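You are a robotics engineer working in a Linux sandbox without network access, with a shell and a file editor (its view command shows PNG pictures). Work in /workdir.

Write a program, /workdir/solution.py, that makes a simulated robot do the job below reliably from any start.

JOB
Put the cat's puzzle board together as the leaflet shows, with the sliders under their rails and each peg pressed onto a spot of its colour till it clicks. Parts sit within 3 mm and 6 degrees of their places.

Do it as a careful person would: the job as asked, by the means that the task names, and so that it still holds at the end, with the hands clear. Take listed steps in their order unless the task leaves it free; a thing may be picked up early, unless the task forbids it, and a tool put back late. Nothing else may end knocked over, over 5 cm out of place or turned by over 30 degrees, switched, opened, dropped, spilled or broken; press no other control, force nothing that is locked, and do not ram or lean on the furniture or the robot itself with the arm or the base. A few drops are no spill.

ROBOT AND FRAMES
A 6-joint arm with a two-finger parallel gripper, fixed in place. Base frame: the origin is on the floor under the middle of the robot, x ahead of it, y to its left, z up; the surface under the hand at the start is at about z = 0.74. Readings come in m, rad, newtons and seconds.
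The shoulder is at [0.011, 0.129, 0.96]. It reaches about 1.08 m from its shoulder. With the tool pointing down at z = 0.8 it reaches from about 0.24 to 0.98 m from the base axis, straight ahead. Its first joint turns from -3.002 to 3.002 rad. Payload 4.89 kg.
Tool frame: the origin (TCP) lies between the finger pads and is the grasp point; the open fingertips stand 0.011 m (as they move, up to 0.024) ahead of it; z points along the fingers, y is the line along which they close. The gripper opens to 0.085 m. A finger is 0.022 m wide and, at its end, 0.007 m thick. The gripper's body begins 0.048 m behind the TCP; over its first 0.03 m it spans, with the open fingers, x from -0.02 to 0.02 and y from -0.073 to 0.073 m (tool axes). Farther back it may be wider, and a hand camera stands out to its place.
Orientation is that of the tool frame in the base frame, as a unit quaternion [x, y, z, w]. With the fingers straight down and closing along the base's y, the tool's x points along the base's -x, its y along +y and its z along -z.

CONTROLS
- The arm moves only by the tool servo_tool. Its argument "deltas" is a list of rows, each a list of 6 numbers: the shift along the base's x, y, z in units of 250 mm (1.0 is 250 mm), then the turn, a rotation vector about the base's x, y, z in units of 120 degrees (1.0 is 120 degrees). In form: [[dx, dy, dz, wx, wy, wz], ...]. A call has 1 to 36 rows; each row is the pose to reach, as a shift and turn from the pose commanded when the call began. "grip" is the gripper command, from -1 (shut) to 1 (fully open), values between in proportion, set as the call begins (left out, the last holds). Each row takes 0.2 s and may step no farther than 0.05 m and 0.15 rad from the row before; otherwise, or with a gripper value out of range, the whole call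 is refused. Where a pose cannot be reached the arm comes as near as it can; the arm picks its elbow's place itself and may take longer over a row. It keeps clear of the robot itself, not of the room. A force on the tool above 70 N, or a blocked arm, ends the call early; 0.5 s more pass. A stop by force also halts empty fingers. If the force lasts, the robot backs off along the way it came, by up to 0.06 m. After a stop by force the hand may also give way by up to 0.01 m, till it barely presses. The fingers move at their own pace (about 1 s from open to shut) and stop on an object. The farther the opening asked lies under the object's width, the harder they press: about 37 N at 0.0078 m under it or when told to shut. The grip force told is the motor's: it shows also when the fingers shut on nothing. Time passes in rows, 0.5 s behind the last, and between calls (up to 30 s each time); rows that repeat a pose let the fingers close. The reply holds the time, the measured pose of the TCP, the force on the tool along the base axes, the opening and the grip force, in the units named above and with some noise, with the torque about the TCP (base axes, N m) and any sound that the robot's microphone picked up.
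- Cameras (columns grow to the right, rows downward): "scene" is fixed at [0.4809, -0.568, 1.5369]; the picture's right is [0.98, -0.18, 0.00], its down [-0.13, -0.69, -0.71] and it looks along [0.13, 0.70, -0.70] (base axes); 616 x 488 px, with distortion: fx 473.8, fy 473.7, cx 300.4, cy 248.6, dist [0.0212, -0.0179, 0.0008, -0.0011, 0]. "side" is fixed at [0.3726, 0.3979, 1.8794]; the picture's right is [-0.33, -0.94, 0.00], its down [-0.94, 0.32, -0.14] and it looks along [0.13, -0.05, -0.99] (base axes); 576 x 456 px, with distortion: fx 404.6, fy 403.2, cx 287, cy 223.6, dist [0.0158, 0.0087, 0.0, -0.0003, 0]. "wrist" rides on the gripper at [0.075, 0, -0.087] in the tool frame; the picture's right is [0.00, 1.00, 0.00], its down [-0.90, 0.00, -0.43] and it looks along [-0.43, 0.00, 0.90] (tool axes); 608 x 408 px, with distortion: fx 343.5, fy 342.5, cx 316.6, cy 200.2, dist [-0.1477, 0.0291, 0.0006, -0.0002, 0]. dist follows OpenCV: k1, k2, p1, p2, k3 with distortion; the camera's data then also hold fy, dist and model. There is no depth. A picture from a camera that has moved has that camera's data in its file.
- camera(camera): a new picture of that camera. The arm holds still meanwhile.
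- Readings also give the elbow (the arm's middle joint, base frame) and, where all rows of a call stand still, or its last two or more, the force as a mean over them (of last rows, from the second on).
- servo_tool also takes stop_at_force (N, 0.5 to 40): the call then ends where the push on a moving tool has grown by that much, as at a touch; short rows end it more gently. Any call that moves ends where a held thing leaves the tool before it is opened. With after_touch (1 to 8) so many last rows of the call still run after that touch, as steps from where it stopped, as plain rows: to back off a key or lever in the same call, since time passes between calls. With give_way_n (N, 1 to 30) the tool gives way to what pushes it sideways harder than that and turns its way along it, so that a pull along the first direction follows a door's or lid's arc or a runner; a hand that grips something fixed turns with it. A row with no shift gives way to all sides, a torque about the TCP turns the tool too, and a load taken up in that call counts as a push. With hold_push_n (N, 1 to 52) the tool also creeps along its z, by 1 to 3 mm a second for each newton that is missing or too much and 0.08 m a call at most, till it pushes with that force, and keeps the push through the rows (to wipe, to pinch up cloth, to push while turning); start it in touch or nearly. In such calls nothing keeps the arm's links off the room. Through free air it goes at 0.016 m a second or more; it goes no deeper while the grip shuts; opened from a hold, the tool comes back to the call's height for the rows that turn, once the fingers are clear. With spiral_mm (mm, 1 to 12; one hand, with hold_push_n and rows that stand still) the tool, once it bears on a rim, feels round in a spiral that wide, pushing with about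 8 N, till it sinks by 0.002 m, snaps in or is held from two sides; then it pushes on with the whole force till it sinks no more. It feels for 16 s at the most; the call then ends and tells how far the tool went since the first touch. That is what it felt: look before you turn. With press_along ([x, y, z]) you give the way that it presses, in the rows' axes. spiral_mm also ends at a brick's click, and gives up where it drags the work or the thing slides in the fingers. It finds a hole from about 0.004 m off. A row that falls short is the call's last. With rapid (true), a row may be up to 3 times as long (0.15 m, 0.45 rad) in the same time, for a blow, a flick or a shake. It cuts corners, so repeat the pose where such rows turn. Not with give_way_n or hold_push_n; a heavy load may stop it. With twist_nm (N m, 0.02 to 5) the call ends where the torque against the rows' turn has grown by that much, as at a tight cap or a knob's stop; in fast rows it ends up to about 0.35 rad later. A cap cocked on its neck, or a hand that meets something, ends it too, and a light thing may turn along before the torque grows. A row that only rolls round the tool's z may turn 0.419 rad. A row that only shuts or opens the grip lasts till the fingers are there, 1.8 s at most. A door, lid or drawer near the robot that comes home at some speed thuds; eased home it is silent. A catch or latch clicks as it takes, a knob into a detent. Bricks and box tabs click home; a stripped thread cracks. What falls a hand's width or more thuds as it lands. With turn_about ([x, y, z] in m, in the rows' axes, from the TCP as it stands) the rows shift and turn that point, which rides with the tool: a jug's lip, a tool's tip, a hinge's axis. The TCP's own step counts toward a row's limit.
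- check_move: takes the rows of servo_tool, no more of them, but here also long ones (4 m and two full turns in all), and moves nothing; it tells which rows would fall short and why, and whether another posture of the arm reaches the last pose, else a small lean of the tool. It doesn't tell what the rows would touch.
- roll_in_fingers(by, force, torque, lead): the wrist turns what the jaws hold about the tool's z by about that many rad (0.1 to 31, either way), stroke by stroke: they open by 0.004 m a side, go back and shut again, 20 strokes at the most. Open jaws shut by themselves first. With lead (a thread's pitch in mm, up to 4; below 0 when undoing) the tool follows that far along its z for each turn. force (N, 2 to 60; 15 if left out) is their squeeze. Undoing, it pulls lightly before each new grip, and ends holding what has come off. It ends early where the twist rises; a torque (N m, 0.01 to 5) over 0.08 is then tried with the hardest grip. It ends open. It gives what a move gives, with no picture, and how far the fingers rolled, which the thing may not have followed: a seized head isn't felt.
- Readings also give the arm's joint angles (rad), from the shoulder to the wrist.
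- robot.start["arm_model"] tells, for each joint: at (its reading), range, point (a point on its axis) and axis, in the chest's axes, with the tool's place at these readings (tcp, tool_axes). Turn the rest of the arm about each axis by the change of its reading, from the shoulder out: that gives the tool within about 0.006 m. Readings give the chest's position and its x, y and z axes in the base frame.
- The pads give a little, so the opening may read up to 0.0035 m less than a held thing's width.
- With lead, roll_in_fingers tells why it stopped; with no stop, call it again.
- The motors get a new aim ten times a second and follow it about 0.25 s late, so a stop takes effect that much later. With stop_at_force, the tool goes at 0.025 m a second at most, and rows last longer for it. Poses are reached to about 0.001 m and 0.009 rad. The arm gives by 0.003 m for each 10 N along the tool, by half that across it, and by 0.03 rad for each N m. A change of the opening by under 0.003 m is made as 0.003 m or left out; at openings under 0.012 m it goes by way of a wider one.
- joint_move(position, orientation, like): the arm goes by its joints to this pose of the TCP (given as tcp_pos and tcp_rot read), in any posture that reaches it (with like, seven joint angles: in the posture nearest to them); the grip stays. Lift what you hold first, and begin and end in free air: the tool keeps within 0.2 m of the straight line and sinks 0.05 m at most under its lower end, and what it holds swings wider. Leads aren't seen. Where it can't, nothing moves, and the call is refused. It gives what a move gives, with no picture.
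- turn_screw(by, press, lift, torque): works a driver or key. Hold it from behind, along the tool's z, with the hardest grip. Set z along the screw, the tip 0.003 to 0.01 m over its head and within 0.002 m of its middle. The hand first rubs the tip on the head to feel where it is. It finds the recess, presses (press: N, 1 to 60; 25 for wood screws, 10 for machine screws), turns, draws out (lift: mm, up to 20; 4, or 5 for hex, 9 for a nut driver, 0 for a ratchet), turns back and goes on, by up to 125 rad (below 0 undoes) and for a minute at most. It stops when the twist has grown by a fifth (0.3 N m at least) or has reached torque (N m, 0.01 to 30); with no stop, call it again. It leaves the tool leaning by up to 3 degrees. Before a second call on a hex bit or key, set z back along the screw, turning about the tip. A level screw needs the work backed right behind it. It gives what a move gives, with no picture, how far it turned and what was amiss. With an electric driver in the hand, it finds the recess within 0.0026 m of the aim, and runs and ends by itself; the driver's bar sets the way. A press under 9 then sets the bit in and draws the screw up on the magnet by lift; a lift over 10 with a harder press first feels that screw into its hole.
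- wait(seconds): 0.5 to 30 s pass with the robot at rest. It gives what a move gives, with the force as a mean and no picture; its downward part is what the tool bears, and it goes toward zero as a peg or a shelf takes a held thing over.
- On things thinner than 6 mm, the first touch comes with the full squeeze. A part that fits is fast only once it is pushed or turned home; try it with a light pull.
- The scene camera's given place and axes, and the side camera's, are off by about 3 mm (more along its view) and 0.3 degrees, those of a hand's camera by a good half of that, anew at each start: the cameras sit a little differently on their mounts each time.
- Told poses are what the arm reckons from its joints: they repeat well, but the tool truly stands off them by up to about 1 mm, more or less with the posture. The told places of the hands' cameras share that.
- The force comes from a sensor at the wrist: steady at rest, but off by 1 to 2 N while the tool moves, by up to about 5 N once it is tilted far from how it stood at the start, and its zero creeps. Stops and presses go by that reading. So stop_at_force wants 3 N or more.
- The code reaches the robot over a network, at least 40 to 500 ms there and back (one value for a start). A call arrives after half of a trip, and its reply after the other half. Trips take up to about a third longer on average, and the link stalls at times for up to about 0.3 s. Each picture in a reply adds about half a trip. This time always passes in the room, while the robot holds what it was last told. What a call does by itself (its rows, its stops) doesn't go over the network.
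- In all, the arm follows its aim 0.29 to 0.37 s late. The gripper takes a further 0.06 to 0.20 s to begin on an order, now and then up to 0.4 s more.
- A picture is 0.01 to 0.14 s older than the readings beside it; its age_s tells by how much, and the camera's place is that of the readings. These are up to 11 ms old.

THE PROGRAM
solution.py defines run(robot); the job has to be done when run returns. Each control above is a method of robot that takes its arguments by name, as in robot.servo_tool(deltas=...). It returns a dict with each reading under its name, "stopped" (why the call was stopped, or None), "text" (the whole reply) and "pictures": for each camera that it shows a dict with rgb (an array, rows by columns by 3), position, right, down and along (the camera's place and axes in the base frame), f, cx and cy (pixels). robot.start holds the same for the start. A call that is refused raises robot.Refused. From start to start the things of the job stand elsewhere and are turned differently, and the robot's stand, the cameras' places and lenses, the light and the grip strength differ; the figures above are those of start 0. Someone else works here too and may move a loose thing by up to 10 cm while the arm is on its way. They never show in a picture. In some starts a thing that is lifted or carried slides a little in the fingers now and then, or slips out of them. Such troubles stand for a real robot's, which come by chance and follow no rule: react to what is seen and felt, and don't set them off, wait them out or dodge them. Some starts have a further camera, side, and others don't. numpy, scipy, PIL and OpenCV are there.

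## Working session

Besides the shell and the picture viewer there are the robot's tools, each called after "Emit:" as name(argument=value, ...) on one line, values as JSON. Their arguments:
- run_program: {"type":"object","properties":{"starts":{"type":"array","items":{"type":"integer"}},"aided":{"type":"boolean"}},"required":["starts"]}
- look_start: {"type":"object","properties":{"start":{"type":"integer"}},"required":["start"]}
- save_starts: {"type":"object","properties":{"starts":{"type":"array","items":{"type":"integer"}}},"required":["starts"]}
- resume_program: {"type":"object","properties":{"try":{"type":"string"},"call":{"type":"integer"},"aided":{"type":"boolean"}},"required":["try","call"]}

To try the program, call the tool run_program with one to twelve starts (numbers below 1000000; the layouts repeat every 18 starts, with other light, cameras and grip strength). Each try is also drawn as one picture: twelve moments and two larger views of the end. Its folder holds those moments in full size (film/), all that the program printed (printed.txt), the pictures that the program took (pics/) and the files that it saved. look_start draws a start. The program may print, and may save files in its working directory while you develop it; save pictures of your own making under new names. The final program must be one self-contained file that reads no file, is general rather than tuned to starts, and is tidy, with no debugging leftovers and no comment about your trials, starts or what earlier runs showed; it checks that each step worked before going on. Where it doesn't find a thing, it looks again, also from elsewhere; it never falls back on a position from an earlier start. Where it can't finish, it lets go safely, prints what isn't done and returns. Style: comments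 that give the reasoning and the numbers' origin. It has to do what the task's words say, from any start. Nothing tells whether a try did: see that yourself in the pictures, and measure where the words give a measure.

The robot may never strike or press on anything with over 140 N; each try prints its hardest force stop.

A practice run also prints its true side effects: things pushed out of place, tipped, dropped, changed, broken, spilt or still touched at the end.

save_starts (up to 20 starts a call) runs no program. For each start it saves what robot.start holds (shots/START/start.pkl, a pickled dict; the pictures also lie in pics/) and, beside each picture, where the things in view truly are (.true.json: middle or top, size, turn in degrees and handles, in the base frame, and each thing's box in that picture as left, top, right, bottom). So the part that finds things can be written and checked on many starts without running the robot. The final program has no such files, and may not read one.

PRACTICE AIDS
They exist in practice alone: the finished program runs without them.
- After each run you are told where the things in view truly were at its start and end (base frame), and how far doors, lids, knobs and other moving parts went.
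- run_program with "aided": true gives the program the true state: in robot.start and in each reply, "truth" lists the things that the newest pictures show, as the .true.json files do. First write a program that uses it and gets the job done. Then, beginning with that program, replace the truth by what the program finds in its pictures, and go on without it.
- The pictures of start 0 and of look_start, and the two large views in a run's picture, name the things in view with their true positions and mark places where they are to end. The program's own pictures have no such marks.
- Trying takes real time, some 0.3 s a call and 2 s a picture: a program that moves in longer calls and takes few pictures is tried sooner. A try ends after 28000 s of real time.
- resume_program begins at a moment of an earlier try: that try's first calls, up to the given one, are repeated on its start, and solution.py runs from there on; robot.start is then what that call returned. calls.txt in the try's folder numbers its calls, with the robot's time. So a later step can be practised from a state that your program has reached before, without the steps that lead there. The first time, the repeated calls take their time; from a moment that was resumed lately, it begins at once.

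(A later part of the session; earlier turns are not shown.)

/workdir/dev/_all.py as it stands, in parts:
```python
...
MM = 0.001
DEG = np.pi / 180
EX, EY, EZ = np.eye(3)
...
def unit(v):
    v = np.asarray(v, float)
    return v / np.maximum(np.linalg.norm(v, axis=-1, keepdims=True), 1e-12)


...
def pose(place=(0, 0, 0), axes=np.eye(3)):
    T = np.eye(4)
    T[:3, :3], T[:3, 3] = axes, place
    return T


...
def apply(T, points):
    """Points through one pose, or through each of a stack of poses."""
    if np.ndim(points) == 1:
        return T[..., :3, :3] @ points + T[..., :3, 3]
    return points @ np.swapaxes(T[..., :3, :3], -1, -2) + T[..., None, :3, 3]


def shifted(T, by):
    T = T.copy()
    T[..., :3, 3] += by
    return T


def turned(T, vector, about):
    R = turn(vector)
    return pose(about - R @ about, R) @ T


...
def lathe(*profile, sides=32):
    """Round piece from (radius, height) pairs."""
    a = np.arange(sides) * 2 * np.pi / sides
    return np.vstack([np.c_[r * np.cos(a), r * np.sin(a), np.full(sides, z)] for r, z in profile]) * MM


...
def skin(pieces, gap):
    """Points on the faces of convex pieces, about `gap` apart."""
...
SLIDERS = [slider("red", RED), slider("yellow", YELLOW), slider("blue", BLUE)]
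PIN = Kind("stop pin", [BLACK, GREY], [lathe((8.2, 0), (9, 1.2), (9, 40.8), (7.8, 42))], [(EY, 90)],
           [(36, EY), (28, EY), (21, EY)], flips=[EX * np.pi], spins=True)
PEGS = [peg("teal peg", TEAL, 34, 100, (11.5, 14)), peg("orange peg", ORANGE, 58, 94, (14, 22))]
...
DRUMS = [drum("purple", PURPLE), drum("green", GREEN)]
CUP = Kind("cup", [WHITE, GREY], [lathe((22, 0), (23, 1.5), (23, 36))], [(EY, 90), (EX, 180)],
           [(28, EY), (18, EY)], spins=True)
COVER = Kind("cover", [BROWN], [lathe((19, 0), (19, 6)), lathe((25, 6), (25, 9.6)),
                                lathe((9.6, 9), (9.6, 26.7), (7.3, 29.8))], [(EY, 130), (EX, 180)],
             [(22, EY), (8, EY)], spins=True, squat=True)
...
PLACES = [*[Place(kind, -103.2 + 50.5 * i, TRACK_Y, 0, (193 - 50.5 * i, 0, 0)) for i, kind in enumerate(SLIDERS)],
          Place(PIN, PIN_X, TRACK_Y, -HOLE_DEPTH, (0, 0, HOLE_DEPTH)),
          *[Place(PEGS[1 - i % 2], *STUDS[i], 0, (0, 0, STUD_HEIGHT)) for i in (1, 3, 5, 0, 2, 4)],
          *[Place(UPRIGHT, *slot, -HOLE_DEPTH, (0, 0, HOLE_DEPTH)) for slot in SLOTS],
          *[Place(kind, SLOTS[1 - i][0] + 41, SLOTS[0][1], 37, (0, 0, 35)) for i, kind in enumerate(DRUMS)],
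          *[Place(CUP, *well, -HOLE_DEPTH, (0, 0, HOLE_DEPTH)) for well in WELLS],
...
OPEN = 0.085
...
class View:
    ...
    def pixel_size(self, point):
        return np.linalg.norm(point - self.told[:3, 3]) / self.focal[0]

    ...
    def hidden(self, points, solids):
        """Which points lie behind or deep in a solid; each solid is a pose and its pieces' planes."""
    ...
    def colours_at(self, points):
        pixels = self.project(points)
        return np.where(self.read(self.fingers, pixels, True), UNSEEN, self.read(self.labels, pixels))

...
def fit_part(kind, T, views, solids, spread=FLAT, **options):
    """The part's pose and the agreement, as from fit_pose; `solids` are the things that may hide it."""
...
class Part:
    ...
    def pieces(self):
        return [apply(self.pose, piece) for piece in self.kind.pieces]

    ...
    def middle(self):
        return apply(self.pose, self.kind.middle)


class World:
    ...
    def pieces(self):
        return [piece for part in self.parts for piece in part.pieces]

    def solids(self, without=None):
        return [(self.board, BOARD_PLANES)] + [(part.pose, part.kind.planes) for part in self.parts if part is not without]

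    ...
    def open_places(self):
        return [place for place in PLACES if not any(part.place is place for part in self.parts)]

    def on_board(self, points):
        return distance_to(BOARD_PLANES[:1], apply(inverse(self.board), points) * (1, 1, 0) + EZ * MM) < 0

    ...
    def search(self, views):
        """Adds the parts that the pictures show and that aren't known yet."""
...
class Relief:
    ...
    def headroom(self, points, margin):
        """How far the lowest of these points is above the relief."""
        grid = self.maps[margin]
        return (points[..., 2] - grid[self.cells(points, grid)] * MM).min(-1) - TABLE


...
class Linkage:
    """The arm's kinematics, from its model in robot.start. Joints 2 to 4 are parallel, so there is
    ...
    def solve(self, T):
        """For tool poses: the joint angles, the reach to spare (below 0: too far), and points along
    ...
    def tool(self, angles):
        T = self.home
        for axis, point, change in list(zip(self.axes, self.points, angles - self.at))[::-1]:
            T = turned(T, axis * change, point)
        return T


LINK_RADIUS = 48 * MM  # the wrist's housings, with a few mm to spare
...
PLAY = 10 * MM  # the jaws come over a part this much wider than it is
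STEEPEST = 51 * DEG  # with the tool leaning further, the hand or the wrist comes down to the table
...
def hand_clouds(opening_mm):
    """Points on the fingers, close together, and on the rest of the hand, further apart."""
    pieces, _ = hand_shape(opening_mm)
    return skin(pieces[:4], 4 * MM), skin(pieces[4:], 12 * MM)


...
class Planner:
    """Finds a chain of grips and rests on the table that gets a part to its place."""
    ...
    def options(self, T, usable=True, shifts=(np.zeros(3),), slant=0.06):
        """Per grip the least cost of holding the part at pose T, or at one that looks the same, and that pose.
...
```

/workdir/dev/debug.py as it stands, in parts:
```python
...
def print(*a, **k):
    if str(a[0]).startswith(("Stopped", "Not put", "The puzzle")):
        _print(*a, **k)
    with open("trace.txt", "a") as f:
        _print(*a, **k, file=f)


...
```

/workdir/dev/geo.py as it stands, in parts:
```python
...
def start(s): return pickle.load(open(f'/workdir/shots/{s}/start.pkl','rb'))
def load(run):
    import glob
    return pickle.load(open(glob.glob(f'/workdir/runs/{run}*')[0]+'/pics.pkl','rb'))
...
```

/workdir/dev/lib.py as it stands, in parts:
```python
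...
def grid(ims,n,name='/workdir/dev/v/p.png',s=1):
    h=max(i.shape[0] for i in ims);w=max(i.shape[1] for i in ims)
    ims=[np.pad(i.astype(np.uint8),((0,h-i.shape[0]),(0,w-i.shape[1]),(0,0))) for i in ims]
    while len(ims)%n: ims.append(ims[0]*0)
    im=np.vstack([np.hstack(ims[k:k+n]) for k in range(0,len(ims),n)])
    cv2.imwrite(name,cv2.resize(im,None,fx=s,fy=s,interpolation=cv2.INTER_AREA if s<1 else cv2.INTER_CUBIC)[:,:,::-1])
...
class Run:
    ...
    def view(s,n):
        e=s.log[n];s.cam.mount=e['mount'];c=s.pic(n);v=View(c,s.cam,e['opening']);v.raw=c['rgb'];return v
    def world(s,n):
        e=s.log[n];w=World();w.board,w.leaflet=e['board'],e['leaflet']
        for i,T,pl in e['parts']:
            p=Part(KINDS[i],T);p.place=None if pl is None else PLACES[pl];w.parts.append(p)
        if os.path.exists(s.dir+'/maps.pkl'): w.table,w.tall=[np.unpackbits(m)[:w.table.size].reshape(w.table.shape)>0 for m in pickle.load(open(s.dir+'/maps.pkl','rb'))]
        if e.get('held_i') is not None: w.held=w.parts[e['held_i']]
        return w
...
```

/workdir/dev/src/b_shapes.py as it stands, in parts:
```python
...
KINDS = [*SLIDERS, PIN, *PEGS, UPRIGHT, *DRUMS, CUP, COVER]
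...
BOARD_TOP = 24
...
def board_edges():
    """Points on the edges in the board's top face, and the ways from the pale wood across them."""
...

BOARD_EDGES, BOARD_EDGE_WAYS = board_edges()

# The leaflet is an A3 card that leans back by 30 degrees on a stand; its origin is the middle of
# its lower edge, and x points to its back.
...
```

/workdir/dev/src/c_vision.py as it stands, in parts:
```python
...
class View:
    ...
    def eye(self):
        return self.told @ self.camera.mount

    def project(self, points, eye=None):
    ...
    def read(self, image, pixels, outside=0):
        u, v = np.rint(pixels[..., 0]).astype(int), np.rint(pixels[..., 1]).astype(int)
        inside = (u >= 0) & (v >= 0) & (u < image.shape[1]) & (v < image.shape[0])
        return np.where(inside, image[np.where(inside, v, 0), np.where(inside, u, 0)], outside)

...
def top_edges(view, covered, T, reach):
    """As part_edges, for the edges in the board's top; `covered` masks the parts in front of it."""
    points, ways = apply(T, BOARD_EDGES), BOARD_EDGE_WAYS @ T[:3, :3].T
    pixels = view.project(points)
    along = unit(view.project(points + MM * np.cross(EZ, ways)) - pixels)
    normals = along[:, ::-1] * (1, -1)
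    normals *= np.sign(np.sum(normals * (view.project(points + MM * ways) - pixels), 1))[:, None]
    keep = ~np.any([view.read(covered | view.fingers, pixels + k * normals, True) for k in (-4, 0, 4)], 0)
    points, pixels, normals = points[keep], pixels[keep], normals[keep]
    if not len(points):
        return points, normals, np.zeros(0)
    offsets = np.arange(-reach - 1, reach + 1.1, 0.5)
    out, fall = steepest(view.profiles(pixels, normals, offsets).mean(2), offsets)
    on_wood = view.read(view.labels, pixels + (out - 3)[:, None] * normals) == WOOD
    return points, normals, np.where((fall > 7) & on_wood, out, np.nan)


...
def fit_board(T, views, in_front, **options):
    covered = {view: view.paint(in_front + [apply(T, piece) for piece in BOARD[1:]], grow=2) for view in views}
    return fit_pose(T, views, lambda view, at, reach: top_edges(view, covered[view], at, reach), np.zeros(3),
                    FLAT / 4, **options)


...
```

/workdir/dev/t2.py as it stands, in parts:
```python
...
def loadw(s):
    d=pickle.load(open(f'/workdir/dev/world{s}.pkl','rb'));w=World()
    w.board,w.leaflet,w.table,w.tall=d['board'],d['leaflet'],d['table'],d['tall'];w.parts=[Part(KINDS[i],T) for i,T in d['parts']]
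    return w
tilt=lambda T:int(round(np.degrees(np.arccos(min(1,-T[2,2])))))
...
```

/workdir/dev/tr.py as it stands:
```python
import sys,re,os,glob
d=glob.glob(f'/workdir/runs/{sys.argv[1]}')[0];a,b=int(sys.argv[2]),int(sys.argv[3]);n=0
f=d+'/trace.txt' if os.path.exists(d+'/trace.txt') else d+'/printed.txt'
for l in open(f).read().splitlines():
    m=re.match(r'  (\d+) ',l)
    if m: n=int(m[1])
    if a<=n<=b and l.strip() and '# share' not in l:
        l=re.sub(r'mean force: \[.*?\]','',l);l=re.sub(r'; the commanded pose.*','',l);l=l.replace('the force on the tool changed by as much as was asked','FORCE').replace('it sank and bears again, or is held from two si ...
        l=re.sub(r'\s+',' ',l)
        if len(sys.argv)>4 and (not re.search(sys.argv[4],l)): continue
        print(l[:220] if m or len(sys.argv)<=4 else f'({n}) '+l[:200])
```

View /workdir/dev/v/p.png

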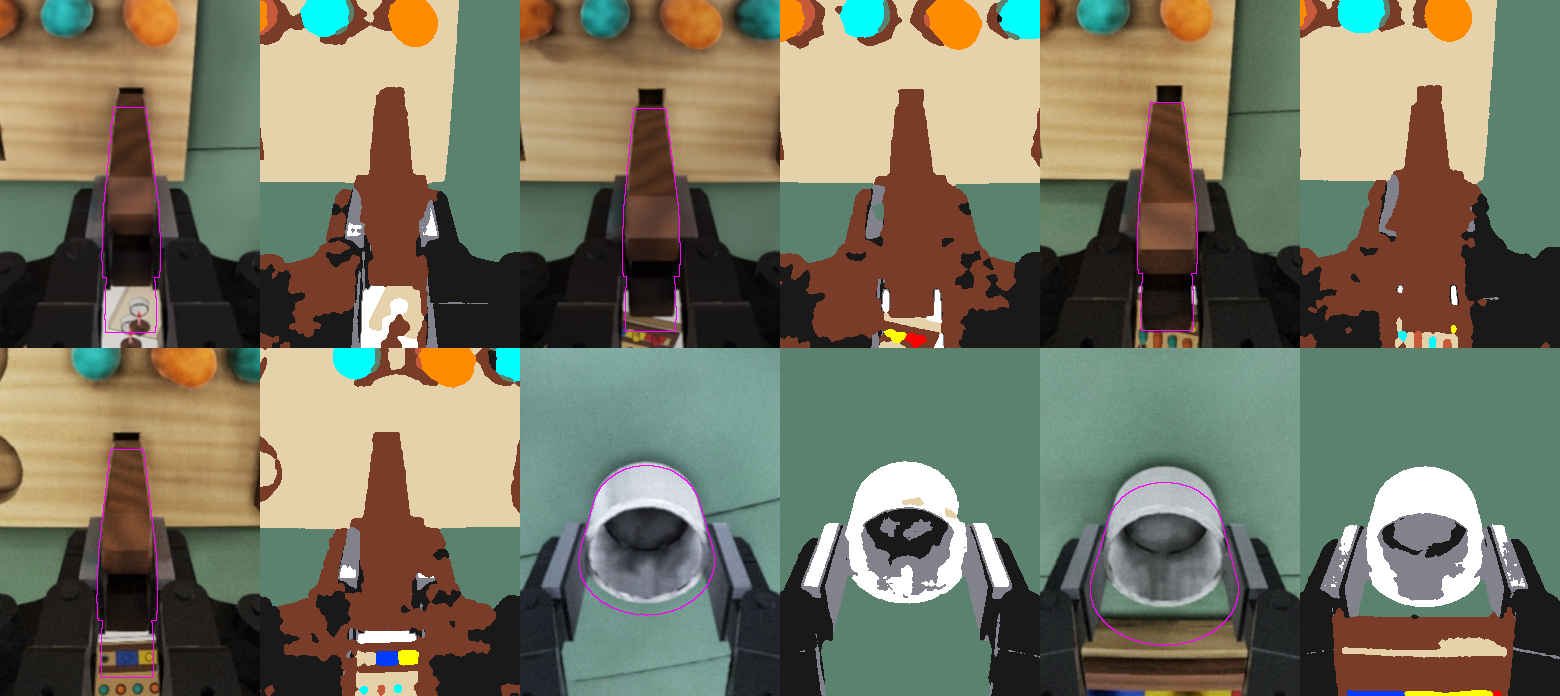

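```bash
cd /workdir/dev; python tr.py 008_start4 112 2000 'Setback|==|Stopped|new teal|gone' | head -40; cat t2.py
```

```text
(114) == blue slider t=264.1 call 114 cost 0.0 w 19 tilt 3>0 last True at [577. -97. 765.]
(130) == stop pin t=295.7 call 130 cost 0.3 w 18 tilt 0>0 last True at [ 577. -307. 740.]
(151) == teal peg t=338.0 call 151 cost 6.4 w 22 tilt 21>20 last False at [ 901. -523. 753.]
(165) == teal peg t=368.2 call 165 cost 3.4 w 22 tilt 50>50 last False at [ 763. -298. 753.]
(179) == teal peg t=398.0 call 179 cost 0.2 w 22 tilt 0>0 last True at [ 746. -298. 740.]
(204) == teal peg t=451.5 call 204 cost 5.9 w 22 tilt 4>0 last False at [ 554. -744. 753.]
(219) == teal peg t=491.0 call 219 cost 3.5 w 22 tilt 50>50 last False at [ 538. -610. 753.]
(223)  # gone orange peg at [ 549.9 -499.2 751.8] tilt 94 0.42
(233) == teal peg t=522.2 call 233 cost 0.3 w 22 tilt 0>0 last True at [ 526. -598. 740.]
(255) Setback: no teal peg can be got at
(262) Setback: no teal peg can be got at
(269) Setback: no teal peg can be got at
(276) Setback: no teal peg can be got at
(283) Setback: no teal peg can be got at
(290) Setback: no teal peg can be got at
(297) Setback: no teal peg can be got at
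(304) Setback: no teal peg can be got at
(311) Setback: no teal peg can be got at
(318) Setback: no teal peg can be got at
(325) Setback: no teal peg can be got at
(325) Stopped: no teal peg can be got at
from lib import *
def loadw(s):
    d=pickle.load(open(f'/workdir/dev/world{s}.pkl','rb'));w=World()
    w.board,w.leaflet,w.table,w.tall=d['board'],d['leaflet'],d['table'],d['tall'];w.parts=[Part(KINDS[i],T) for i,T in d['parts']]
    return w
tilt=lambda T:int(round(np.degrees(np.arccos(min(1,-T[2,2])))))
def route(L,w,p,pl):
    txt=''
    for it in range(5):
        m=Planner(L,w,p).first_move(pl)
        if m is None: txt+=f' NONE@{p.middle[:2]}';break
        txt+=f' [{m.cost:.1f} w{m.width*1000:.0f} t{tilt(m.start@m.grip)}>{tilt(m.end@m.grip)} sp{L.solve(m.start@m.grip)[1]*1000:.0f}]'
        p.pose=T=m.end
        if m.last: p.place=pl;break
        if p.kind.squat and T[2,2]>0.7: p.pose=p.kind.lying(turn(swing_to(T[:3, 2], EZ)) @ T[:3, :3], np.r_[p.middle[:2], TABLE])
    return txt
if __name__=='__main__':
  t0=time.time();print([(k.name,len(grips(k)[0])) for k in KINDS],time.time()-t0)
  for s in map(int,sys.argv[1:]):
    w=loadw(s);L=Linkage(pickle.load(open(f'/workdir/shots/{s}/start.pkl','rb')));n=0;t0=time.time();out=[]
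    for pl in PLACES:
        goal=w.board@pl.pose
        cands=sorted([p for p in w.parts if p.kind is pl.kind and not p.place],key=lambda p:np.linalg.norm(p.middle-goal[:3,3]))
        txt=pl.kind.name+':'
        for p in cands:
            txt+=route(L,w,p,pl)
            if p.place: break
        if txt.count('[')!=(2 if pl.kind in PEGS else 1) or 'NONE' in txt or '>0' not in txt: out.append(txt)
    print(s,round(time.time()-t0),'s\n  '+'\n  '.join(out))
```

```bash
cd /workdir/dev; cat > t0.py <<'E'
from t2 import *
R=Run('008_start4');n=max(k for k in R.log if k<=256)
w=R.world(n);L=Linkage(pickle.load(open('/workdir/shots/4/start.pkl','rb')))
print(w.board[:3,3])
for p in w.parts:
    if not p.place: print(p.kind.name,np.round(p.middle*1000),np.round(p.pose[:3,2],2),round(np.linalg.norm(p.middle[:2]),3))
for t in R.log[n]['truth']:
    if 'peg' in t['name']: print(t['name'],t['centre'],t['tilt'])
p=[p for p in w.parts if p.kind is PEGS[0] and not p.place][0]
P=Planner(L,w,p);here,fr=P.options(p.pose,slant=.5);print(np.isfinite(here).sum())
tools=(p.pose@p.kind.alike)[:,None]@P.grips;tools=tools.reshape(-1,4,4)
ok=(-tools[:,2,2]>np.cos(STEEPEST))&(abs(tools[:,2,1])<.5);a,sp,_=L.solve(tools[ok]);print(np.sort(sp)[-30:]*1000)
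w0=loadw(4)
for q in w0.parts:
    if q.kind is PEGS[0]: print(np.round(q.middle*1000),np.round(q.pose[:3,2],2))
E
python t0.py; python tr.py 008_start4 151 165 | grep -v "# new cup"
```

```text
[ 0.596 -0.155  0.74 ]
cover [ 652. -344.  755.] [0. 0. 1.] 0.737
cover [ 504. -375.  755.] [0. 0. 1.] 0.628
upright [570. 138. 782.] [0. 0. 1.] 0.586
upright [823. 193. 782.] [0. 0. 1.] 0.845
upright [489. -26. 782.] [0. 0. 1.] 0.489
cup [586.  46. 758.] [ 0. -0.  1.] 0.588
cup [620. 208. 758.] [0. 0. 1.] 0.654
green drum [865.  69. 759.] [0. 0. 1.] 0.868
purple drum [718.  47. 759.] [0. 0. 1.] 0.719
orange peg [ 765. -401.  750.] [ 0.17  0.98 -0.07] 0.864
orange peg [ 484. -475.  750.] [ 0.98  0.17 -0.07] 0.678
teal peg [ 890. -669.  750.] [-0.08 -0.98 -0.17] 1.113
teal peg [ 619. -151.  781.] [ 0. -0.  1.] 0.637
orange peg [ 578. -506.  750.] [ 0.97 -0.24 -0.07] 0.768
upright [619. -58. 762.] [0.96 0.28 0.  ] 0.622
tall orange peg [0.576, -0.506, 0.75] 94
short teal peg [0.689, -0.13, 0.781] 0
0
[ 6.56   6.56   6.903  6.903  9.01   9.01   9.075  9.075  9.12   9.12   9.582  9.582 12.214 12.214 12.591 12.591 12.732 12.732 15.411 15.411 15.938 15.938 16.413 16.413 18.601 18.601 19.993 19.993
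 23.714 23.714]
[ 892. -509.  750.] [-0.5   0.85 -0.17]
[ 570. -741.  750.] [ 0.97  0.16 -0.17]
[ 890. -669.  750.] [-0.1  -0.98 -0.17]
 151 picture
 # board d=[-0.1 0.2 0. ] r=[0. 0. 0.] 0.91 442.0
 # judge stop pin d=[-0.6 1.2 0.2] r=[ 2.4 1.1 -0. ] 0.68 0.42
== teal peg t=338.0 call 151 cost 6.4 w 22 tilt 21>20 last False at [ 901. -523. 753.]
 152 t=341.6 rows 1 p=[ 527.6 -112.5 854.8] F=[-0.2, -0.2, 0.3] o=85.2/0.0 
 153 t=346.0 rows 16 {grip: 1.0} p=[ 886.6 -481.9 860. ] F=[-0.4, -0.2, 0.6] o=85.2/0.1 
 154 t=347.6 rows 2 p=[ 886.3 -481.6 836.8] F=[-0.1, -0.5, 0.1] o=85.2/0.1 
 155 picture
 # board d=[0. 0. 0.] r=[0. 0. 0.] 0.0 0.0
 # new cover at [ 702.6 -810.1 765.3] tilt 130 0.17 0.4 1.0
 # pick teal peg d=[-0.8 0.3 -0. ] r=[-0. 0.1 0.5]
 156 t=350.8 rows 1 {grip: -0.25} p=[ 886.3 -481.7 836.9] F=[-0.1, -0.3, 0.1] o=31.6/0.1 
 157 t=352.4 rows 2 p=[ 891.9 -505.3 789.1] F=[0.0, -0.1, -0.1] o=31.6/0.1 
 158 t=354.4 rows 4 {saf: 7} p=[ 891.8 -505.5 771.6] F=[-0.2, 0.0, 0.4] o=31.6/0.1 
 159 t=356.1 rows 1 {grip: -1.0} p=[ 891.8 -505.5 771.9] F=[-0.3, -0.2, 0.7] o=21.6/38.0 
 160 t=357.6 rows 1 p=[ 892. -505.5 789.9] F=[-0.2, 0.3, 0.2] o=21.6/37.8 
 161 t=361.1 rows 12 p=[ 743.8 -297.5 801.8] F=[0.2, 0.3, 0.1] o=21.6/37.8 
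 162 picture
 # TRUE held teal peg d=[-0.1 -0.5 -0.8] in tool [ 0.4 -0.5 0.7] tilt 100 for 100
 # in hand teal peg d=[-0.6 0.1 0.6] r=[-0.1 -1. -0.5] 0.82
 # board d=[0.1 0.5 0. ] r=[ 0. 0. -0.] 1.0 63.0
 # new cover at [ 713.9 -202.3 765.3] tilt 130 0.11 0.75 1.0
 163 t=364.8 rows 7 {saf: 5} p=[ 744.2 -297.9 771.7] F=[0.3, 0.3, 1.5] o=21.6/37.8 row 7: FORCE
 # down True d=[ 0.5 0.1 -0.3] r=[0. 0. 0.]
 164 t=366.6 rows 1 {grip: -0.21} p=[ 744.2 -297.8 771.6] F=[-0.1, 0.3, 0.9] o=33.5/0.1 
 165 t=368.2 rows 2 p=[ 744. -298. 796.8] F=[0.1, 0.6, 0.5] o=33.5/0.1 
== teal peg t=368.2 call 165 cost 3.4 w 22 tilt 50>50 last False at [ 763. -298. 753.]
```

```bash
cd /workdir/dev; cat > t0.py <<'E'
from t2 import *
R=Run('008_start4');n=max(k for k in R.log if k<=256)
L=Linkage(pickle.load(open('/workdir/shots/4/start.pkl','rb')))
ims=[]
for w in (R.world(n),loadw(4)):
    p=max([p for p in w.parts if p.kind is PEGS[0] and not p.place],key=lambda p:np.linalg.norm(p.middle))
    P=Planner(L,w,p);here,fr=P.options(p.pose,slant=.5);print(p.middle,np.isfinite(here).sum())
    tools=(p.pose@p.kind.alike)[:,None]@P.grips;W=np.broadcast_to(P.widths,tools.shape[:2]).ravel();tools=tools.reshape(-1,4,4)
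    ok=(-tools[:,2,2]>np.cos(STEEPEST))&(abs(tools[:,2,1])<.5);tools,W=tools[ok],W[ok];a,sp,links=L.solve(tools)
    for k in np.argsort(-sp)[:34:2]:
        shut,wide=(hand_clouds(int(round(min(x,OPEN)/MM))) for x in (W[k],W[k]+PLAY))
        f=np.vstack([shut[0],wide[0]])
        print(f'sp {sp[k]*1000:.0f} tilt {tilt(tools[k])} slant {tools[k][2,1]:.2f} w {W[k]*1000:.0f} links {(P.relief.headroom(links[k],2)-LINK_RADIUS)*1000:.0f} fing {P.relief.headroom(apply(tools[k],f),0)*1000:.1f} body {P.relief.headroom(apply(tools[k],wide[1]),1)*1000:.0f}',np.round(a[k],1))
    ims.append(np.dstack([w.tall*255,w.table*128,np.minimum(P.relief.maps[0][2::4,2::4]*4,255)]))
grid(ims,2)
E
python t0.py
```

```text
[ 0.89  -0.669  0.75 ] 0
sp 24 tilt 51 slant -0.41 w 30 links 21 fing -8.0 body 11 [-0.8  1.5  0.5  2.9  1.5 -2.7]
sp 20 tilt 51 slant -0.41 w 33 links 18 fing -11.1 body 8 [-0.8  1.5  0.4  2.8  1.5 -2.7]
sp 19 tilt 47 slant -0.46 w 28 links 46 fing -5.3 body 15 [-0.8  1.5  0.4  2.7  1.6 -2.4]
sp 16 tilt 51 slant -0.41 w 34 links 16 fing -13.8 body 5 [-0.8  1.5  0.4  2.8  1.5 -2.7]
sp 16 tilt 49 slant 0.20 w 30 links 30 fing -3.1 body 12 [-0.8  1.5  0.4  2.8  1.7  0.3]
sp 15 tilt 47 slant -0.46 w 28 links 43 fing -8.0 body 12 [-0.8  1.5  0.4  2.7  1.6 -2.4]
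sp 13 tilt 43 slant -0.41 w 31 links 64 fing -7.0 body 17 [-0.8  1.5  0.4  2.6  1.4 -2.7]
sp 13 tilt 49 slant 0.20 w 31 links 28 fing -5.8 body 9 [-0.8  1.5  0.4  2.7  1.7  0.3]
sp 12 tilt 47 slant 0.46 w 28 links 40 fing -10.8 body 10 [-0.8  1.5  0.3  2.7  1.6  0.7]
sp 10 tilt 43 slant -0.41 w 33 links 61 fing -10.3 body 14 [-0.8  1.5  0.3  2.6  1.4 -2.7]
sp 9 tilt 39 slant 0.46 w 28 links 83 fing -3.6 body 22 [-0.8  1.5  0.3  2.5  1.5  0.7]
sp 9 tilt 49 slant -0.20 w 34 links 8 fing -8.6 body 12 [-0.8  1.6  0.3  2.7  1.7 -2.8]
sp 9 tilt 47 slant 0.46 w 28 links 38 fing -13.5 body 8 [-0.8  1.6  0.3  2.7  1.6  0.7]
sp 7 tilt 50 slant -0.01 w 30 links 7 fing 1.1 body 11 [-0.7  1.6  0.3  2.7  1.8  0.2]
sp 7 tilt 43 slant -0.41 w 33 links 58 fing -13.2 body 11 [-0.8  1.6  0.3  2.5  1.4 -2.7]
sp 6 tilt 39 slant -0.46 w 28 links 80 fing -6.7 body 18 [-0.8  1.5  0.2  2.5  1.5 -2.4]
sp 4 tilt 39 slant -0.20 w 30 links 78 fing -1.8 body 24 [-0.8  1.6  0.2  2.4  1.6 -2.8]
[ 0.89  -0.669  0.75 ] 2
sp 19 tilt 47 slant -0.47 w 28 links 17 fing -5.6 body 14 [-0.8  1.5  0.4  2.7  1.6 -2.4]
sp 16 tilt 49 slant 0.21 w 30 links 2 fing -3.5 body 10 [-0.8  1.5  0.4  2.8  1.7  0.4]
sp 16 tilt 47 slant -0.47 w 28 links 14 fing -8.4 body 11 [-0.8  1.5  0.4  2.7  1.6 -2.4]
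sp 14 tilt 43 slant 0.42 w 31 links 36 fing -7.3 body 16 [-0.8  1.5  0.4  2.6  1.4  0.5]
sp 12 tilt 49 slant -0.21 w 31 links -0 fing -6.1 body 13 [-0.8  1.5  0.3  2.8  1.7 -2.8]
sp 12 tilt 47 slant -0.47 w 28 links 11 fing -11.1 body 9 [-0.8  1.5  0.3  2.7  1.6 -2.4]
sp 11 tilt 43 slant 0.42 w 33 links 32 fing -10.6 body 13 [-0.8  1.5  0.3  2.6  1.4  0.5]
sp 10 tilt 40 slant 0.47 w 28 links 53 fing -4.0 body 22 [-0.8  1.5  0.3  2.5  1.5  0.7]
sp 9 tilt 47 slant -0.47 w 28 links 9 fing -13.8 body 6 [-0.8  1.6  0.3  2.7  1.6 -2.4]
sp 9 tilt 49 slant -0.21 w 34 links -3 fing -9.0 body 11 [-0.8  1.6  0.3  2.7  1.7 -2.8]
sp 8 tilt 43 slant 0.42 w 33 links 50 fing -13.5 body 10 [-0.8  1.6  0.3  2.6  1.4  0.5]
sp 8 tilt 40 slant 0.47 w 28 links 50 fing -7.1 body 19 [-0.8  1.5  0.3  2.5  1.5  0.7]
sp 6 tilt 50 slant 0.00 w 30 links 2 fing 1.3 body 21 [-0.7  1.6  0.2  2.7  1.8 -2.9]
sp 5 tilt 40 slant -0.21 w 30 links 49 fing -2.2 body 23 [-0.8  1.6  0.2  2.5  1.6 -2.8]
sp 5 tilt 40 slant -0.47 w 28 links 47 fing -10.1 body 14 [-0.8  1.6  0.2  2.5  1.5 -2.4]
sp 3 tilt 50 slant -0.00 w 30 links -1 fing -1.3 body 7 [-0.7  1.6  0.2  2.7  1.8  0.2]
sp 2 tilt 40 slant 0.47 w 28 links 44 fing -13.2 body 12 [-0.8  1.6  0.1  2.4  1.5  0.7]
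```

View /workdir/dev/v/p.png

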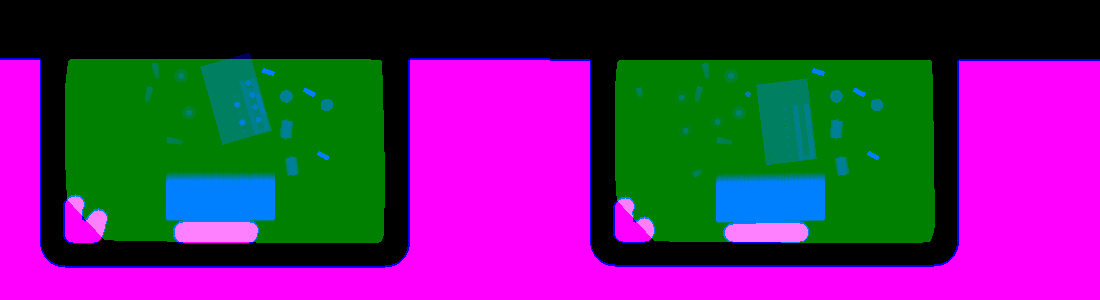

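```bash
cd /workdir/dev; cp -r src src_008
```

```text
(no output)
```

```bash
cd /workdir/dev; python - <<'E'
import re
p='src/b_shapes.py';s=open(p).read()
s=s.replace('''BOARD_EDGES, BOARD_EDGE_WAYS = board_edges()
''','''BOARD_EDGES, BOARD_EDGE_WAYS = board_edges()
BOARD_RIM = np.any(np.abs(BOARD_EDGES[:, :2]) > np.array([160, 100]) * MM, 1)
''')
open(p,'w').write(s)
p='src/c_vision.py';s=open(p).read()
s=s.replace('''    points, pixels, normals = points[keep], pixels[keep], normals[keep]
    if not len(points):
        return points, normals, np.zeros(0)
    offsets = np.arange(-reach - 1''','''    # Where the board's side shows, its lower edge may well be the stronger one.
    keep &= ~BOARD_RIM | (np.sum((view.project(points - EZ * BOARD_TOP * MM) - pixels) * normals, 1) < 1)
    points, pixels, normals = points[keep], pixels[keep], normals[keep]
    if not len(points):
        return points, normals, np.zeros(0)
    offsets = np.arange(-reach - 1''')
open(p,'w').write(s)
E
cat > t4.py <<'E'
from lib import *
import multiprocessing as mp
def one(name):
    R=Run(name);out=[];ns=sorted(R.log)
    for i,n in enumerate(ns):
        e=R.log[n]
        if e['board'] is None or i<10 or not e['truth'] or n>760: continue
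        tb=[t for t in e['truth'] if 'board' in t['name']]
        if not tb or abs(tb[0]['centre'][2]-.758)>.002: continue
        v=R.view(n);w=R.world(n)
        if w.held: w.held.pose=v.tool@e['held'][1]
        moved=np.linalg.norm(np.array(tb[0]['centre'][:2])-w.board[:2,3])
        T,a,c=fit_board(w.board,[v],w.pieces())
        hover=bool(w.held) and bool(w.on_board(w.held.middle))
        out.append((name[9:],n,hover,KINDS[e['held'][0]].name if w.held else '',a,c,(T[:2,3]-tb[0]['centre'][:2])*1000,moved*1000,np.linalg.norm(v.eye[:3,3]-w.board[:3,3])))
    return out
if __name__=='__main__':
    names=[d.split('/')[-1] for d in sorted(glob.glob(f'/workdir/runs/{sys.argv[1]}_*'))]
    res=sum(mp.Pool(2).map(one,names),[]);pickle.dump(res,open('v/board.pkl','wb'))
    for hov in (True,False):
        r=[x for x in res if x[2]==hov and x[7]<6];print('hover',hov,len(r))
        for lo,hi in ((0,25),(25,40),(40,60),(60,100),(100,999)):
            q=[x for x in r if lo<=x[5]<hi]
            if q: print(' count',lo,len(q),'agree pct',np.percentile([x[4] for x in q],[0,2,10,50]).round(2),'err pct (a>.6)',np.percentile([np.linalg.norm(x[6]) for x in q if x[4]>.6] or [0],[50,90,100]).round(1))
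    for x in res:
        if x[7]<6 and x[5]>=40 and (x[4]<.6 or (np.linalg.norm(x[6])>3.5 and x[2])): print(*x[:4],round(x[4],2),x[5],x[6].round(1),round(x[7],1),round(x[8],2))
    print('moved:',[(x[0],x[1],round(x[4],2),x[5],round(x[7])) for x in res if x[7]>=6][:30])
E
time python t4.py 008
```

```text
hover True 167
 count 25 10 agree pct [0.68 0.68 0.7  0.72] err pct (a>.6) [1.  2.9 3.2]
 count 40 14 agree pct [0.97 0.97 0.99 1.  ] err pct (a>.6) [1.  1.3 2.1]
 count 60 35 agree pct [0.35 0.54 0.89 1.  ] err pct (a>.6) [1.  2.  2.3]
 count 100 108 agree pct [0.27 0.8  0.95 0.99] err pct (a>.6) [1.  1.6 2.2]
hover False 925
 count 0 308 agree pct [0. 0. 0. 0.] err pct (a>.6) [0. 0. 0.]
 count 25 41 agree pct [0.6  0.62 0.62 0.82] err pct (a>.6) [1.3 1.9 3.9]
 count 40 60 agree pct [0.25 0.69 0.93 1.  ] err pct (a>.6) [1.1 2.2 3.9]
 count 60 118 agree pct [0.15 0.17 0.49 1.  ] err pct (a>.6) [ 1.   2.4 14.1]
 count 100 398 agree pct [0.55 0.77 0.91 0.99] err pct (a>.6) [1.  1.7 6.1]
0 595 False  0.59 79 [14.1  0.9] 1.0 0.59
0 624 False cup 0.25 44 [-3.1 -0.6] 3.2 0.37
0 632 True cup 0.35 63 [ 0.3 -0.8] 3.2 0.32
0 639 False cup 0.55 97 [13.2  0.6] 1.0 0.59
0 715 False  0.55 74 [-3.6 -1. ] 1.0 0.59
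14 409 True upright 0.27 102 [-0.3 -0.8] 0.7 0.29
7 285 False orange peg 0.55 132 [-5.3 -0.1] 1.3 0.32
8 292 False  0.55 146 [0.5 0.1] 1.1 0.39
8 339 False orange peg 0.27 83 [-2.7  2.5] 0.6 0.33
8 379 False  0.28 93 [0.9 2.3] 1.2 0.69
8 389 False  0.22 90 [-0.5  3.6] 1.2 0.69
8 399 False  0.35 85 [-1.2  5.4] 1.2 0.69
8 409 False  0.15 89 [0.3 1.9] 1.2 0.69
8 419 False  0.15 86 [0.4 0.5] 1.2 0.69
8 429 False  0.15 87 [0.2 0. ] 1.2 0.69
8 439 False  0.28 87 [1.2 3.1] 1.2 0.69
8 449 False  0.25 87 [0.5 2.4] 1.2 0.69
8 459 False  0.24 87 [0.8 3.5] 1.2 0.69
8 469 False  0.25 91 [1.4 2.3] 1.2 0.69
8 479 False  0.2 86 [0.9 2.1] 1.2 0.69
moved: [('3', 232, np.float64(0.95), 59, 9), ('4', 110, np.float64(0.11), 417, 93), ('4', 112, np.float64(0.36), 298, 93), ('4', 114, np.float64(0.33), 262, 93)]
real	0m24.564s
user	0m40.585s
sys	0m0.602s
```

```bash
cd /workdir/dev; cat > t5.py <<'E'
from lib import *
import multiprocessing as mp
def groups(R):
    ns=sorted(R.log);g=[];out=[]
    for n in ns:
        if g and n-g[-1]>3: out.append(g);g=[]
        g.append(n)
    out.append(g)
    return [g for g in out[1:] if len(g) in(2,3)]
def crown(kind):
    s=kind.skin[kind.skin[:,2]>kind.height-(12 if kind not in SLIDERS+[COVER] else 26)*MM]
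    if kind in (PIN,CUP): return lathe((kind.corners[:,0].max()/MM-3,kind.height/MM),(kind.corners[:,0].max()/MM/2,kind.height/MM),sides=12)
    if kind in DRUMS: return kind.probes
    s=s[np.linspace(0,len(s)-1,48).astype(int)]
    return s+2*MM*unit(s.mean(0)-s)
def share(w,part,views):
    pr=apply(part.pose,crown(part.kind));so=w.solids(without=part);out=[]
    own=part.kind.own.copy()
    if part.kind is CUP: own[BLACK]=True
    for v in views:
        lab=np.where(v.hidden(pr,so),UNSEEN,v.colours_at(pr));seen=lab!=UNSEEN
        if seen.mean()>.5: out.append((own[lab[seen]].mean(),np.isin(lab[seen],(WOOD,BENCH)).mean()))
    return out
def seatfit(w,part,views,seat):
    way=w.board[:3,:3]@part.place.way;sp=np.array([4*MM]*3+[0,0,0])
    if part.kind in SLIDERS: way=unit(way)*6*MM;sp[2]=0
    rolls=(0,20,40) if part.kind in DRUMS else (0,)
    if part.kind in DRUMS: sp[3]=10*DEG;way=way*.4
    mid=apply(seat,part.kind.middle);res=[]
    for s in (0,1):
        T,a=max((fit_part(part.kind,shifted(turned(seat,seat[:3,0]*r*DEG,mid),way*s),views,w.solids(without=part),sp,axes=w.board[:3,:3]) for r in rolls),key=lambda f:f[1])
        res.append(((apply(T,part.kind.middle)-mid)@unit(way)*1000,a))
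    return res,way
def one(name):
    R=Run(name);out=[];lim={'008_start0':612,'008_start11':214,'008_start14':395}.get(name,9999)
    for g in groups(R):
        if g[-1]>lim or R.log[g[-1]]['held']: continue
        nxt=[n for n in sorted(R.log) if n>g[-1]]
        w=R.world(nxt[0] if nxt else g[-1]);w0=R.world(g[-1]);views=[R.view(n) for n in g]
        if w.held: w.parts.remove(w.held);w.held=None
        T,a,c=fit_board(w0.board,views,w.pieces())
        if a<.6: continue
        for p in w.parts:
            if p.place: p.pose=T@p.place.pose
        w.board=T
        done=[PLACES.index(p.place) for p in w.parts if p.place]
        for p in [p for p in w.parts if p.place]:
            vs=[v for v in views if v.pixel_size(p.middle)<1.2*MM]
            if p.kind is CUP and any(q.kind is COVER and q.place for q in w.parts): continue
            sh=share(w,p,vs);new=PLACES.index(p.place)==max(done) and len(g)==2
            if len(sh)>=2 and (new or len(g)==3):
                f,way=seatfit(w,p,vs,p.pose);f2,_=seatfit(w,p,vs,shifted(p.pose,-way))
                out.append(('in',name[9:],g[-1],p.kind.name.split()[-1],new,sh,f,f2))
        for pl in w.open_places():
            if PLACES.index(pl)<=max(done,default=-1)+1: continue
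            p=Part(pl.kind,T@pl.pose,pl);vs=[v for v in views if v.pixel_size(p.middle)<1.2*MM];sh=share(w,p,vs)
            if len(sh)>=2: out.append(('out',name[9:],g[-1],p.kind.name.split()[-1],False,sh))
    return out
if __name__=='__main__':
    names=[d.split('/')[-1] for d in sorted(glob.glob(f'/workdir/runs/{sys.argv[1]}_*'))]
    res=sum(mp.Pool(2).map(one,names),[]);pickle.dump(res,open('v/seat.pkl','wb'))
    P=lambda x,q:np.percentile(x,q).round(2).tolist()
    for k in 'slider pin peg upright drum cup cover'.split():
        a=[r for r in res if r[3]==k and r[0]=='in'];b=[r for r in res if r[3]==k and r[0]=='out']
        print(k,len(a),len(b))
        for nm,f in (('min own',lambda s:min(x[0] for x in s)),('mean own',lambda s:np.mean([x[0] for x in s])),('max bare',lambda s:max(x[1] for x in s))):
            print('  ',nm,'in',P([f(r[5]) for r in a],[0,5,50,95,100]),'out',P([f(r[5]) for r in b],[0,5,50,95,100]))
        for nm,i in (('seated',6),('raised',7)):
            best=[max(r[i],key=lambda f:f[1]) for r in a]
            print('  ',nm,'off',P([x[0] for x in best],[0,5,50,95,100]),'agree',P([x[1] for x in best],[0,5,50]),'new only',P([x[0] for x,r in zip(best,a) if r[4]] or [0],[0,100]))
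E
time python t5.py 008
```

```text
slider 184 10
   min own in [0.88, 0.9, 0.97, 1.0, 1.0] out [0.0, 0.0, 0.0, 0.0, 0.0]
   mean own in [0.91, 0.94, 0.99, 1.0, 1.0] out [0.0, 0.0, 0.0, 0.0, 0.0]
   max bare in [0.0, 0.0, 0.0, 0.0, 0.0] out [0.78, 0.79, 0.84, 0.94, 0.94]
   seated off [-2.02, -1.43, -0.15, 1.35, 2.1] agree [0.44, 0.53, 0.82] new only [-0.94, 0.43]
   raised off [3.37, 4.53, 5.78, 7.09, 8.02] agree [0.41, 0.49, 0.83] new only [5.06, 6.43]
pin 46 10
   min own in [0.04, 0.85, 1.0, 1.0, 1.0] out [0.0, 0.0, 0.0, 0.0, 0.0]
   mean own in [0.68, 0.93, 1.0, 1.0, 1.0] out [0.0, 0.0, 0.0, 0.0, 0.0]
   max bare in [0.0, 0.0, 0.0, 0.07, 0.17] out [0.75, 0.86, 1.0, 1.0, 1.0]
   seated off [-0.75, -0.59, 0.2, 1.15, 1.41] agree [0.41, 0.45, 0.6] new only [-0.01, 0.71]
   raised off [16.13, 16.28, 17.17, 18.15, 18.41] agree [0.41, 0.45, 0.6] new only [16.99, 17.71]
peg 253 214
   min own in [0.71, 0.94, 1.0, 1.0, 1.0] out [0.0, 0.0, 0.0, 0.0, 0.04]
   mean own in [0.85, 0.97, 1.0, 1.0, 1.0] out [0.0, 0.0, 0.0, 0.09, 0.3]
   max bare in [0.0, 0.0, 0.0, 0.0, 0.06] out [0.33, 0.94, 1.0, 1.0, 1.0]
   seated off [-0.75, -0.33, 0.54, 1.52, 5.93] agree [0.49, 0.67, 0.9] new only [-0.49, 0.72]
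   raised off [7.93, 8.61, 9.45, 10.45, 13.11] agree [0.43, 0.67, 0.9] new only [8.1, 9.64]
upright 63 83
   min own in [0.63, 0.68, 0.92, 0.98, 1.0] out [0.0, 0.0, 0.0, 0.02, 0.48]
   mean own in [0.77, 0.84, 0.95, 0.99, 1.0] out [0.0, 0.0, 0.01, 0.2, 0.56]
   max bare in [0.0, 0.0, 0.05, 0.16, 0.24] out [0.5, 0.94, 1.0, 1.0, 1.0]
   seated off [-1.75, -0.53, 0.17, 1.78, 2.52] agree [0.4, 0.49, 0.75] new only [0.0, 0.0]
   raised off [15.25, 16.33, 17.15, 18.65, 19.52] agree [0.4, 0.49, 0.75] new only [0.0, 0.0]
drum 20 111
   min own in [0.79, 0.81, 0.85, 0.92, 0.92] out [0.0, 0.0, 0.0, 0.0, 0.0]
   mean own in [0.82, 0.83, 0.9, 0.92, 0.94] out [0.0, 0.0, 0.0, 0.0, 0.0]
   max bare in [0.0, 0.0, 0.0, 0.0, 0.0] out [0.62, 0.72, 0.97, 1.0, 1.0]
   seated off [-2.06, -1.89, 0.58, 1.08, 2.39] agree [0.69, 0.7, 0.81] new only [0.88, 1.0]
   raised off [11.94, 12.11, 14.47, 14.95, 14.97] agree [0.68, 0.69, 0.82] new only [14.79, 14.86]
cup 13 90
   min own in [1.0, 1.0, 1.0, 1.0, 1.0] out [0.0, 0.0, 0.0, 0.0, 0.0]
   mean own in [1.0, 1.0, 1.0, 1.0, 1.0] out [0.0, 0.0, 0.0, 0.0, 0.11]
   max bare in [0.0, 0.0, 0.0, 0.0, 0.0] out [0.58, 0.65, 0.75, 0.79, 0.88]
   seated off [-0.29, -0.26, -0.11, 0.34, 0.5] agree [0.93, 0.94, 0.99] new only [0.5, 0.5]
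   raised off [16.71, 16.74, 16.89, 17.33, 17.47] agree [0.93, 0.94, 0.99] new only [17.47, 17.47]
cover 5 94
   min own in [1.0, 1.0, 1.0, 1.0, 1.0] out [0.0, 0.0, 0.19, 0.3, 0.35]
   mean own in [1.0, 1.0, 1.0, 1.0, 1.0] out [0.0, 0.0, 0.24, 0.34, 0.36]
   max bare in [0.0, 0.0, 0.0, 0.0, 0.0] out [0.13, 0.22, 0.79, 0.89, 0.97]
   seated off [-0.66, -0.62, -0.41, 0.23, 0.28] agree [0.65, 0.66, 0.71] new only [0.0, 0.0]
   raised off [5.34, 5.38, 5.59, 6.23, 6.27] agree [0.65, 0.66, 0.71] new only [0.0, 0.0]
real	0m54.077s
user	1m31.349s
sys	0m0.236s
```

```bash
cd /workdir/dev; for s in 0 1 3 4 7 8 9 11 14 15; do python - $s <<'E'
import re,sys
s=sys.argv[1]
L=open(f'/workdir/runs/008_start{s}/printed.txt').read().splitlines()
kind='';g=None
for i,l in enumerate(L):
    if l.startswith('=='): kind=l.split(' t=')[0][3:]+' '+l.split('tilt')[1];g=None
    m=re.match(r'  (\d+) t=(\S+) rows (\d+) .*p=\[(.*?)\]',l)
    if m and g is None and re.search(r"rows 1 \{'grip': (-1.0|-0.01)",l): g=m
    if m and 'left the tool' in l:
        nxt=[x.strip()[:70] for x in L[i:i+60] if '# new' in x and kind.split()[0] in x and float(x.split()[-3])>.6][:1]
        print(s,m[1],kind,'| dt',round(float(m[2])-float(g[2]),1),'calls',int(m[1])-int(g[1]),re.search(r'row \d+',l)[0],'of',m[3],'at',m[4],nxt)
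E
done
```

```text
0 382 orange peg  0>0 last True at [786.  26. 740.] | dt 3.6 calls 2 row 8 of 19 at 776.1 105.2 875.4 ['# new orange peg at [778.8  80.1 740. ] tilt 0 0.9 0.86 1.0']
0 759 cup  0>0 last True at [768. -99. 740.] | dt 70.2 calls 28 row 7 of 10 at  584.1  515.4 1079.9 ['# new cup at [597.6 453.3 740. ] tilt 0 0.96 0.92 1.0']
0 965 cup  0>0 last True at [775. -99. 740.] | dt 61.5 calls 32 row 10 of 10 at  783.5  -54.8 1080.4 []
1 406 orange peg  44>50 last False at [591.   5. 752.] | dt 3.2 calls 2 row 8 of 21 at 614.2  55.1 798.4 ['# new orange peg at [606.7  58.1 751.8] tilt 94 1.0 0.98 1.0']
4 107 blue slider  8>0 last True at [682. -85. 768.] | dt 7.7 calls 5 row 4 of 5 at  591.2 -100.4  892.2 []
7 391 orange peg  0>0 last True at [ 722. -294.  740.] | dt 3.5 calls 2 row 10 of 10 at 855.3  -6.1 864.5 ['# new orange peg at [827.7 -66.5 764. ] tilt 0 0.93 0.84 1.0']
14 920 cup  0>0 last False at [662. 118. 740.] | dt 2.4 calls 2 row 2 of 2 at 662.2 118.7 818.  ['# new cup at [654.7 113.7 740. ] tilt 0 1.0 0.97 1.0']
14 1647 cup  0>0 last False at [662. 114. 740.] | dt 2.5 calls 2 row 2 of 2 at 661.9 113.7 817.5 ['# new cup at [661.  118.4 740. ] tilt 0 1.0 0.96 1.0']
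14 2143 cup  0>0 last False at [662. 118. 740.] | dt 2.6 calls 2 row 2 of 2 at 661.7 118.1 818.5 ['# new cup at [656.   84.3 740. ] tilt 0 0.98 0.97 1.0']
15 552 upright  0>0 last True at [ 750. -206.  740.] | dt 2.8 calls 2 row 5 of 7 at 809.  -49.7 854.  []
```

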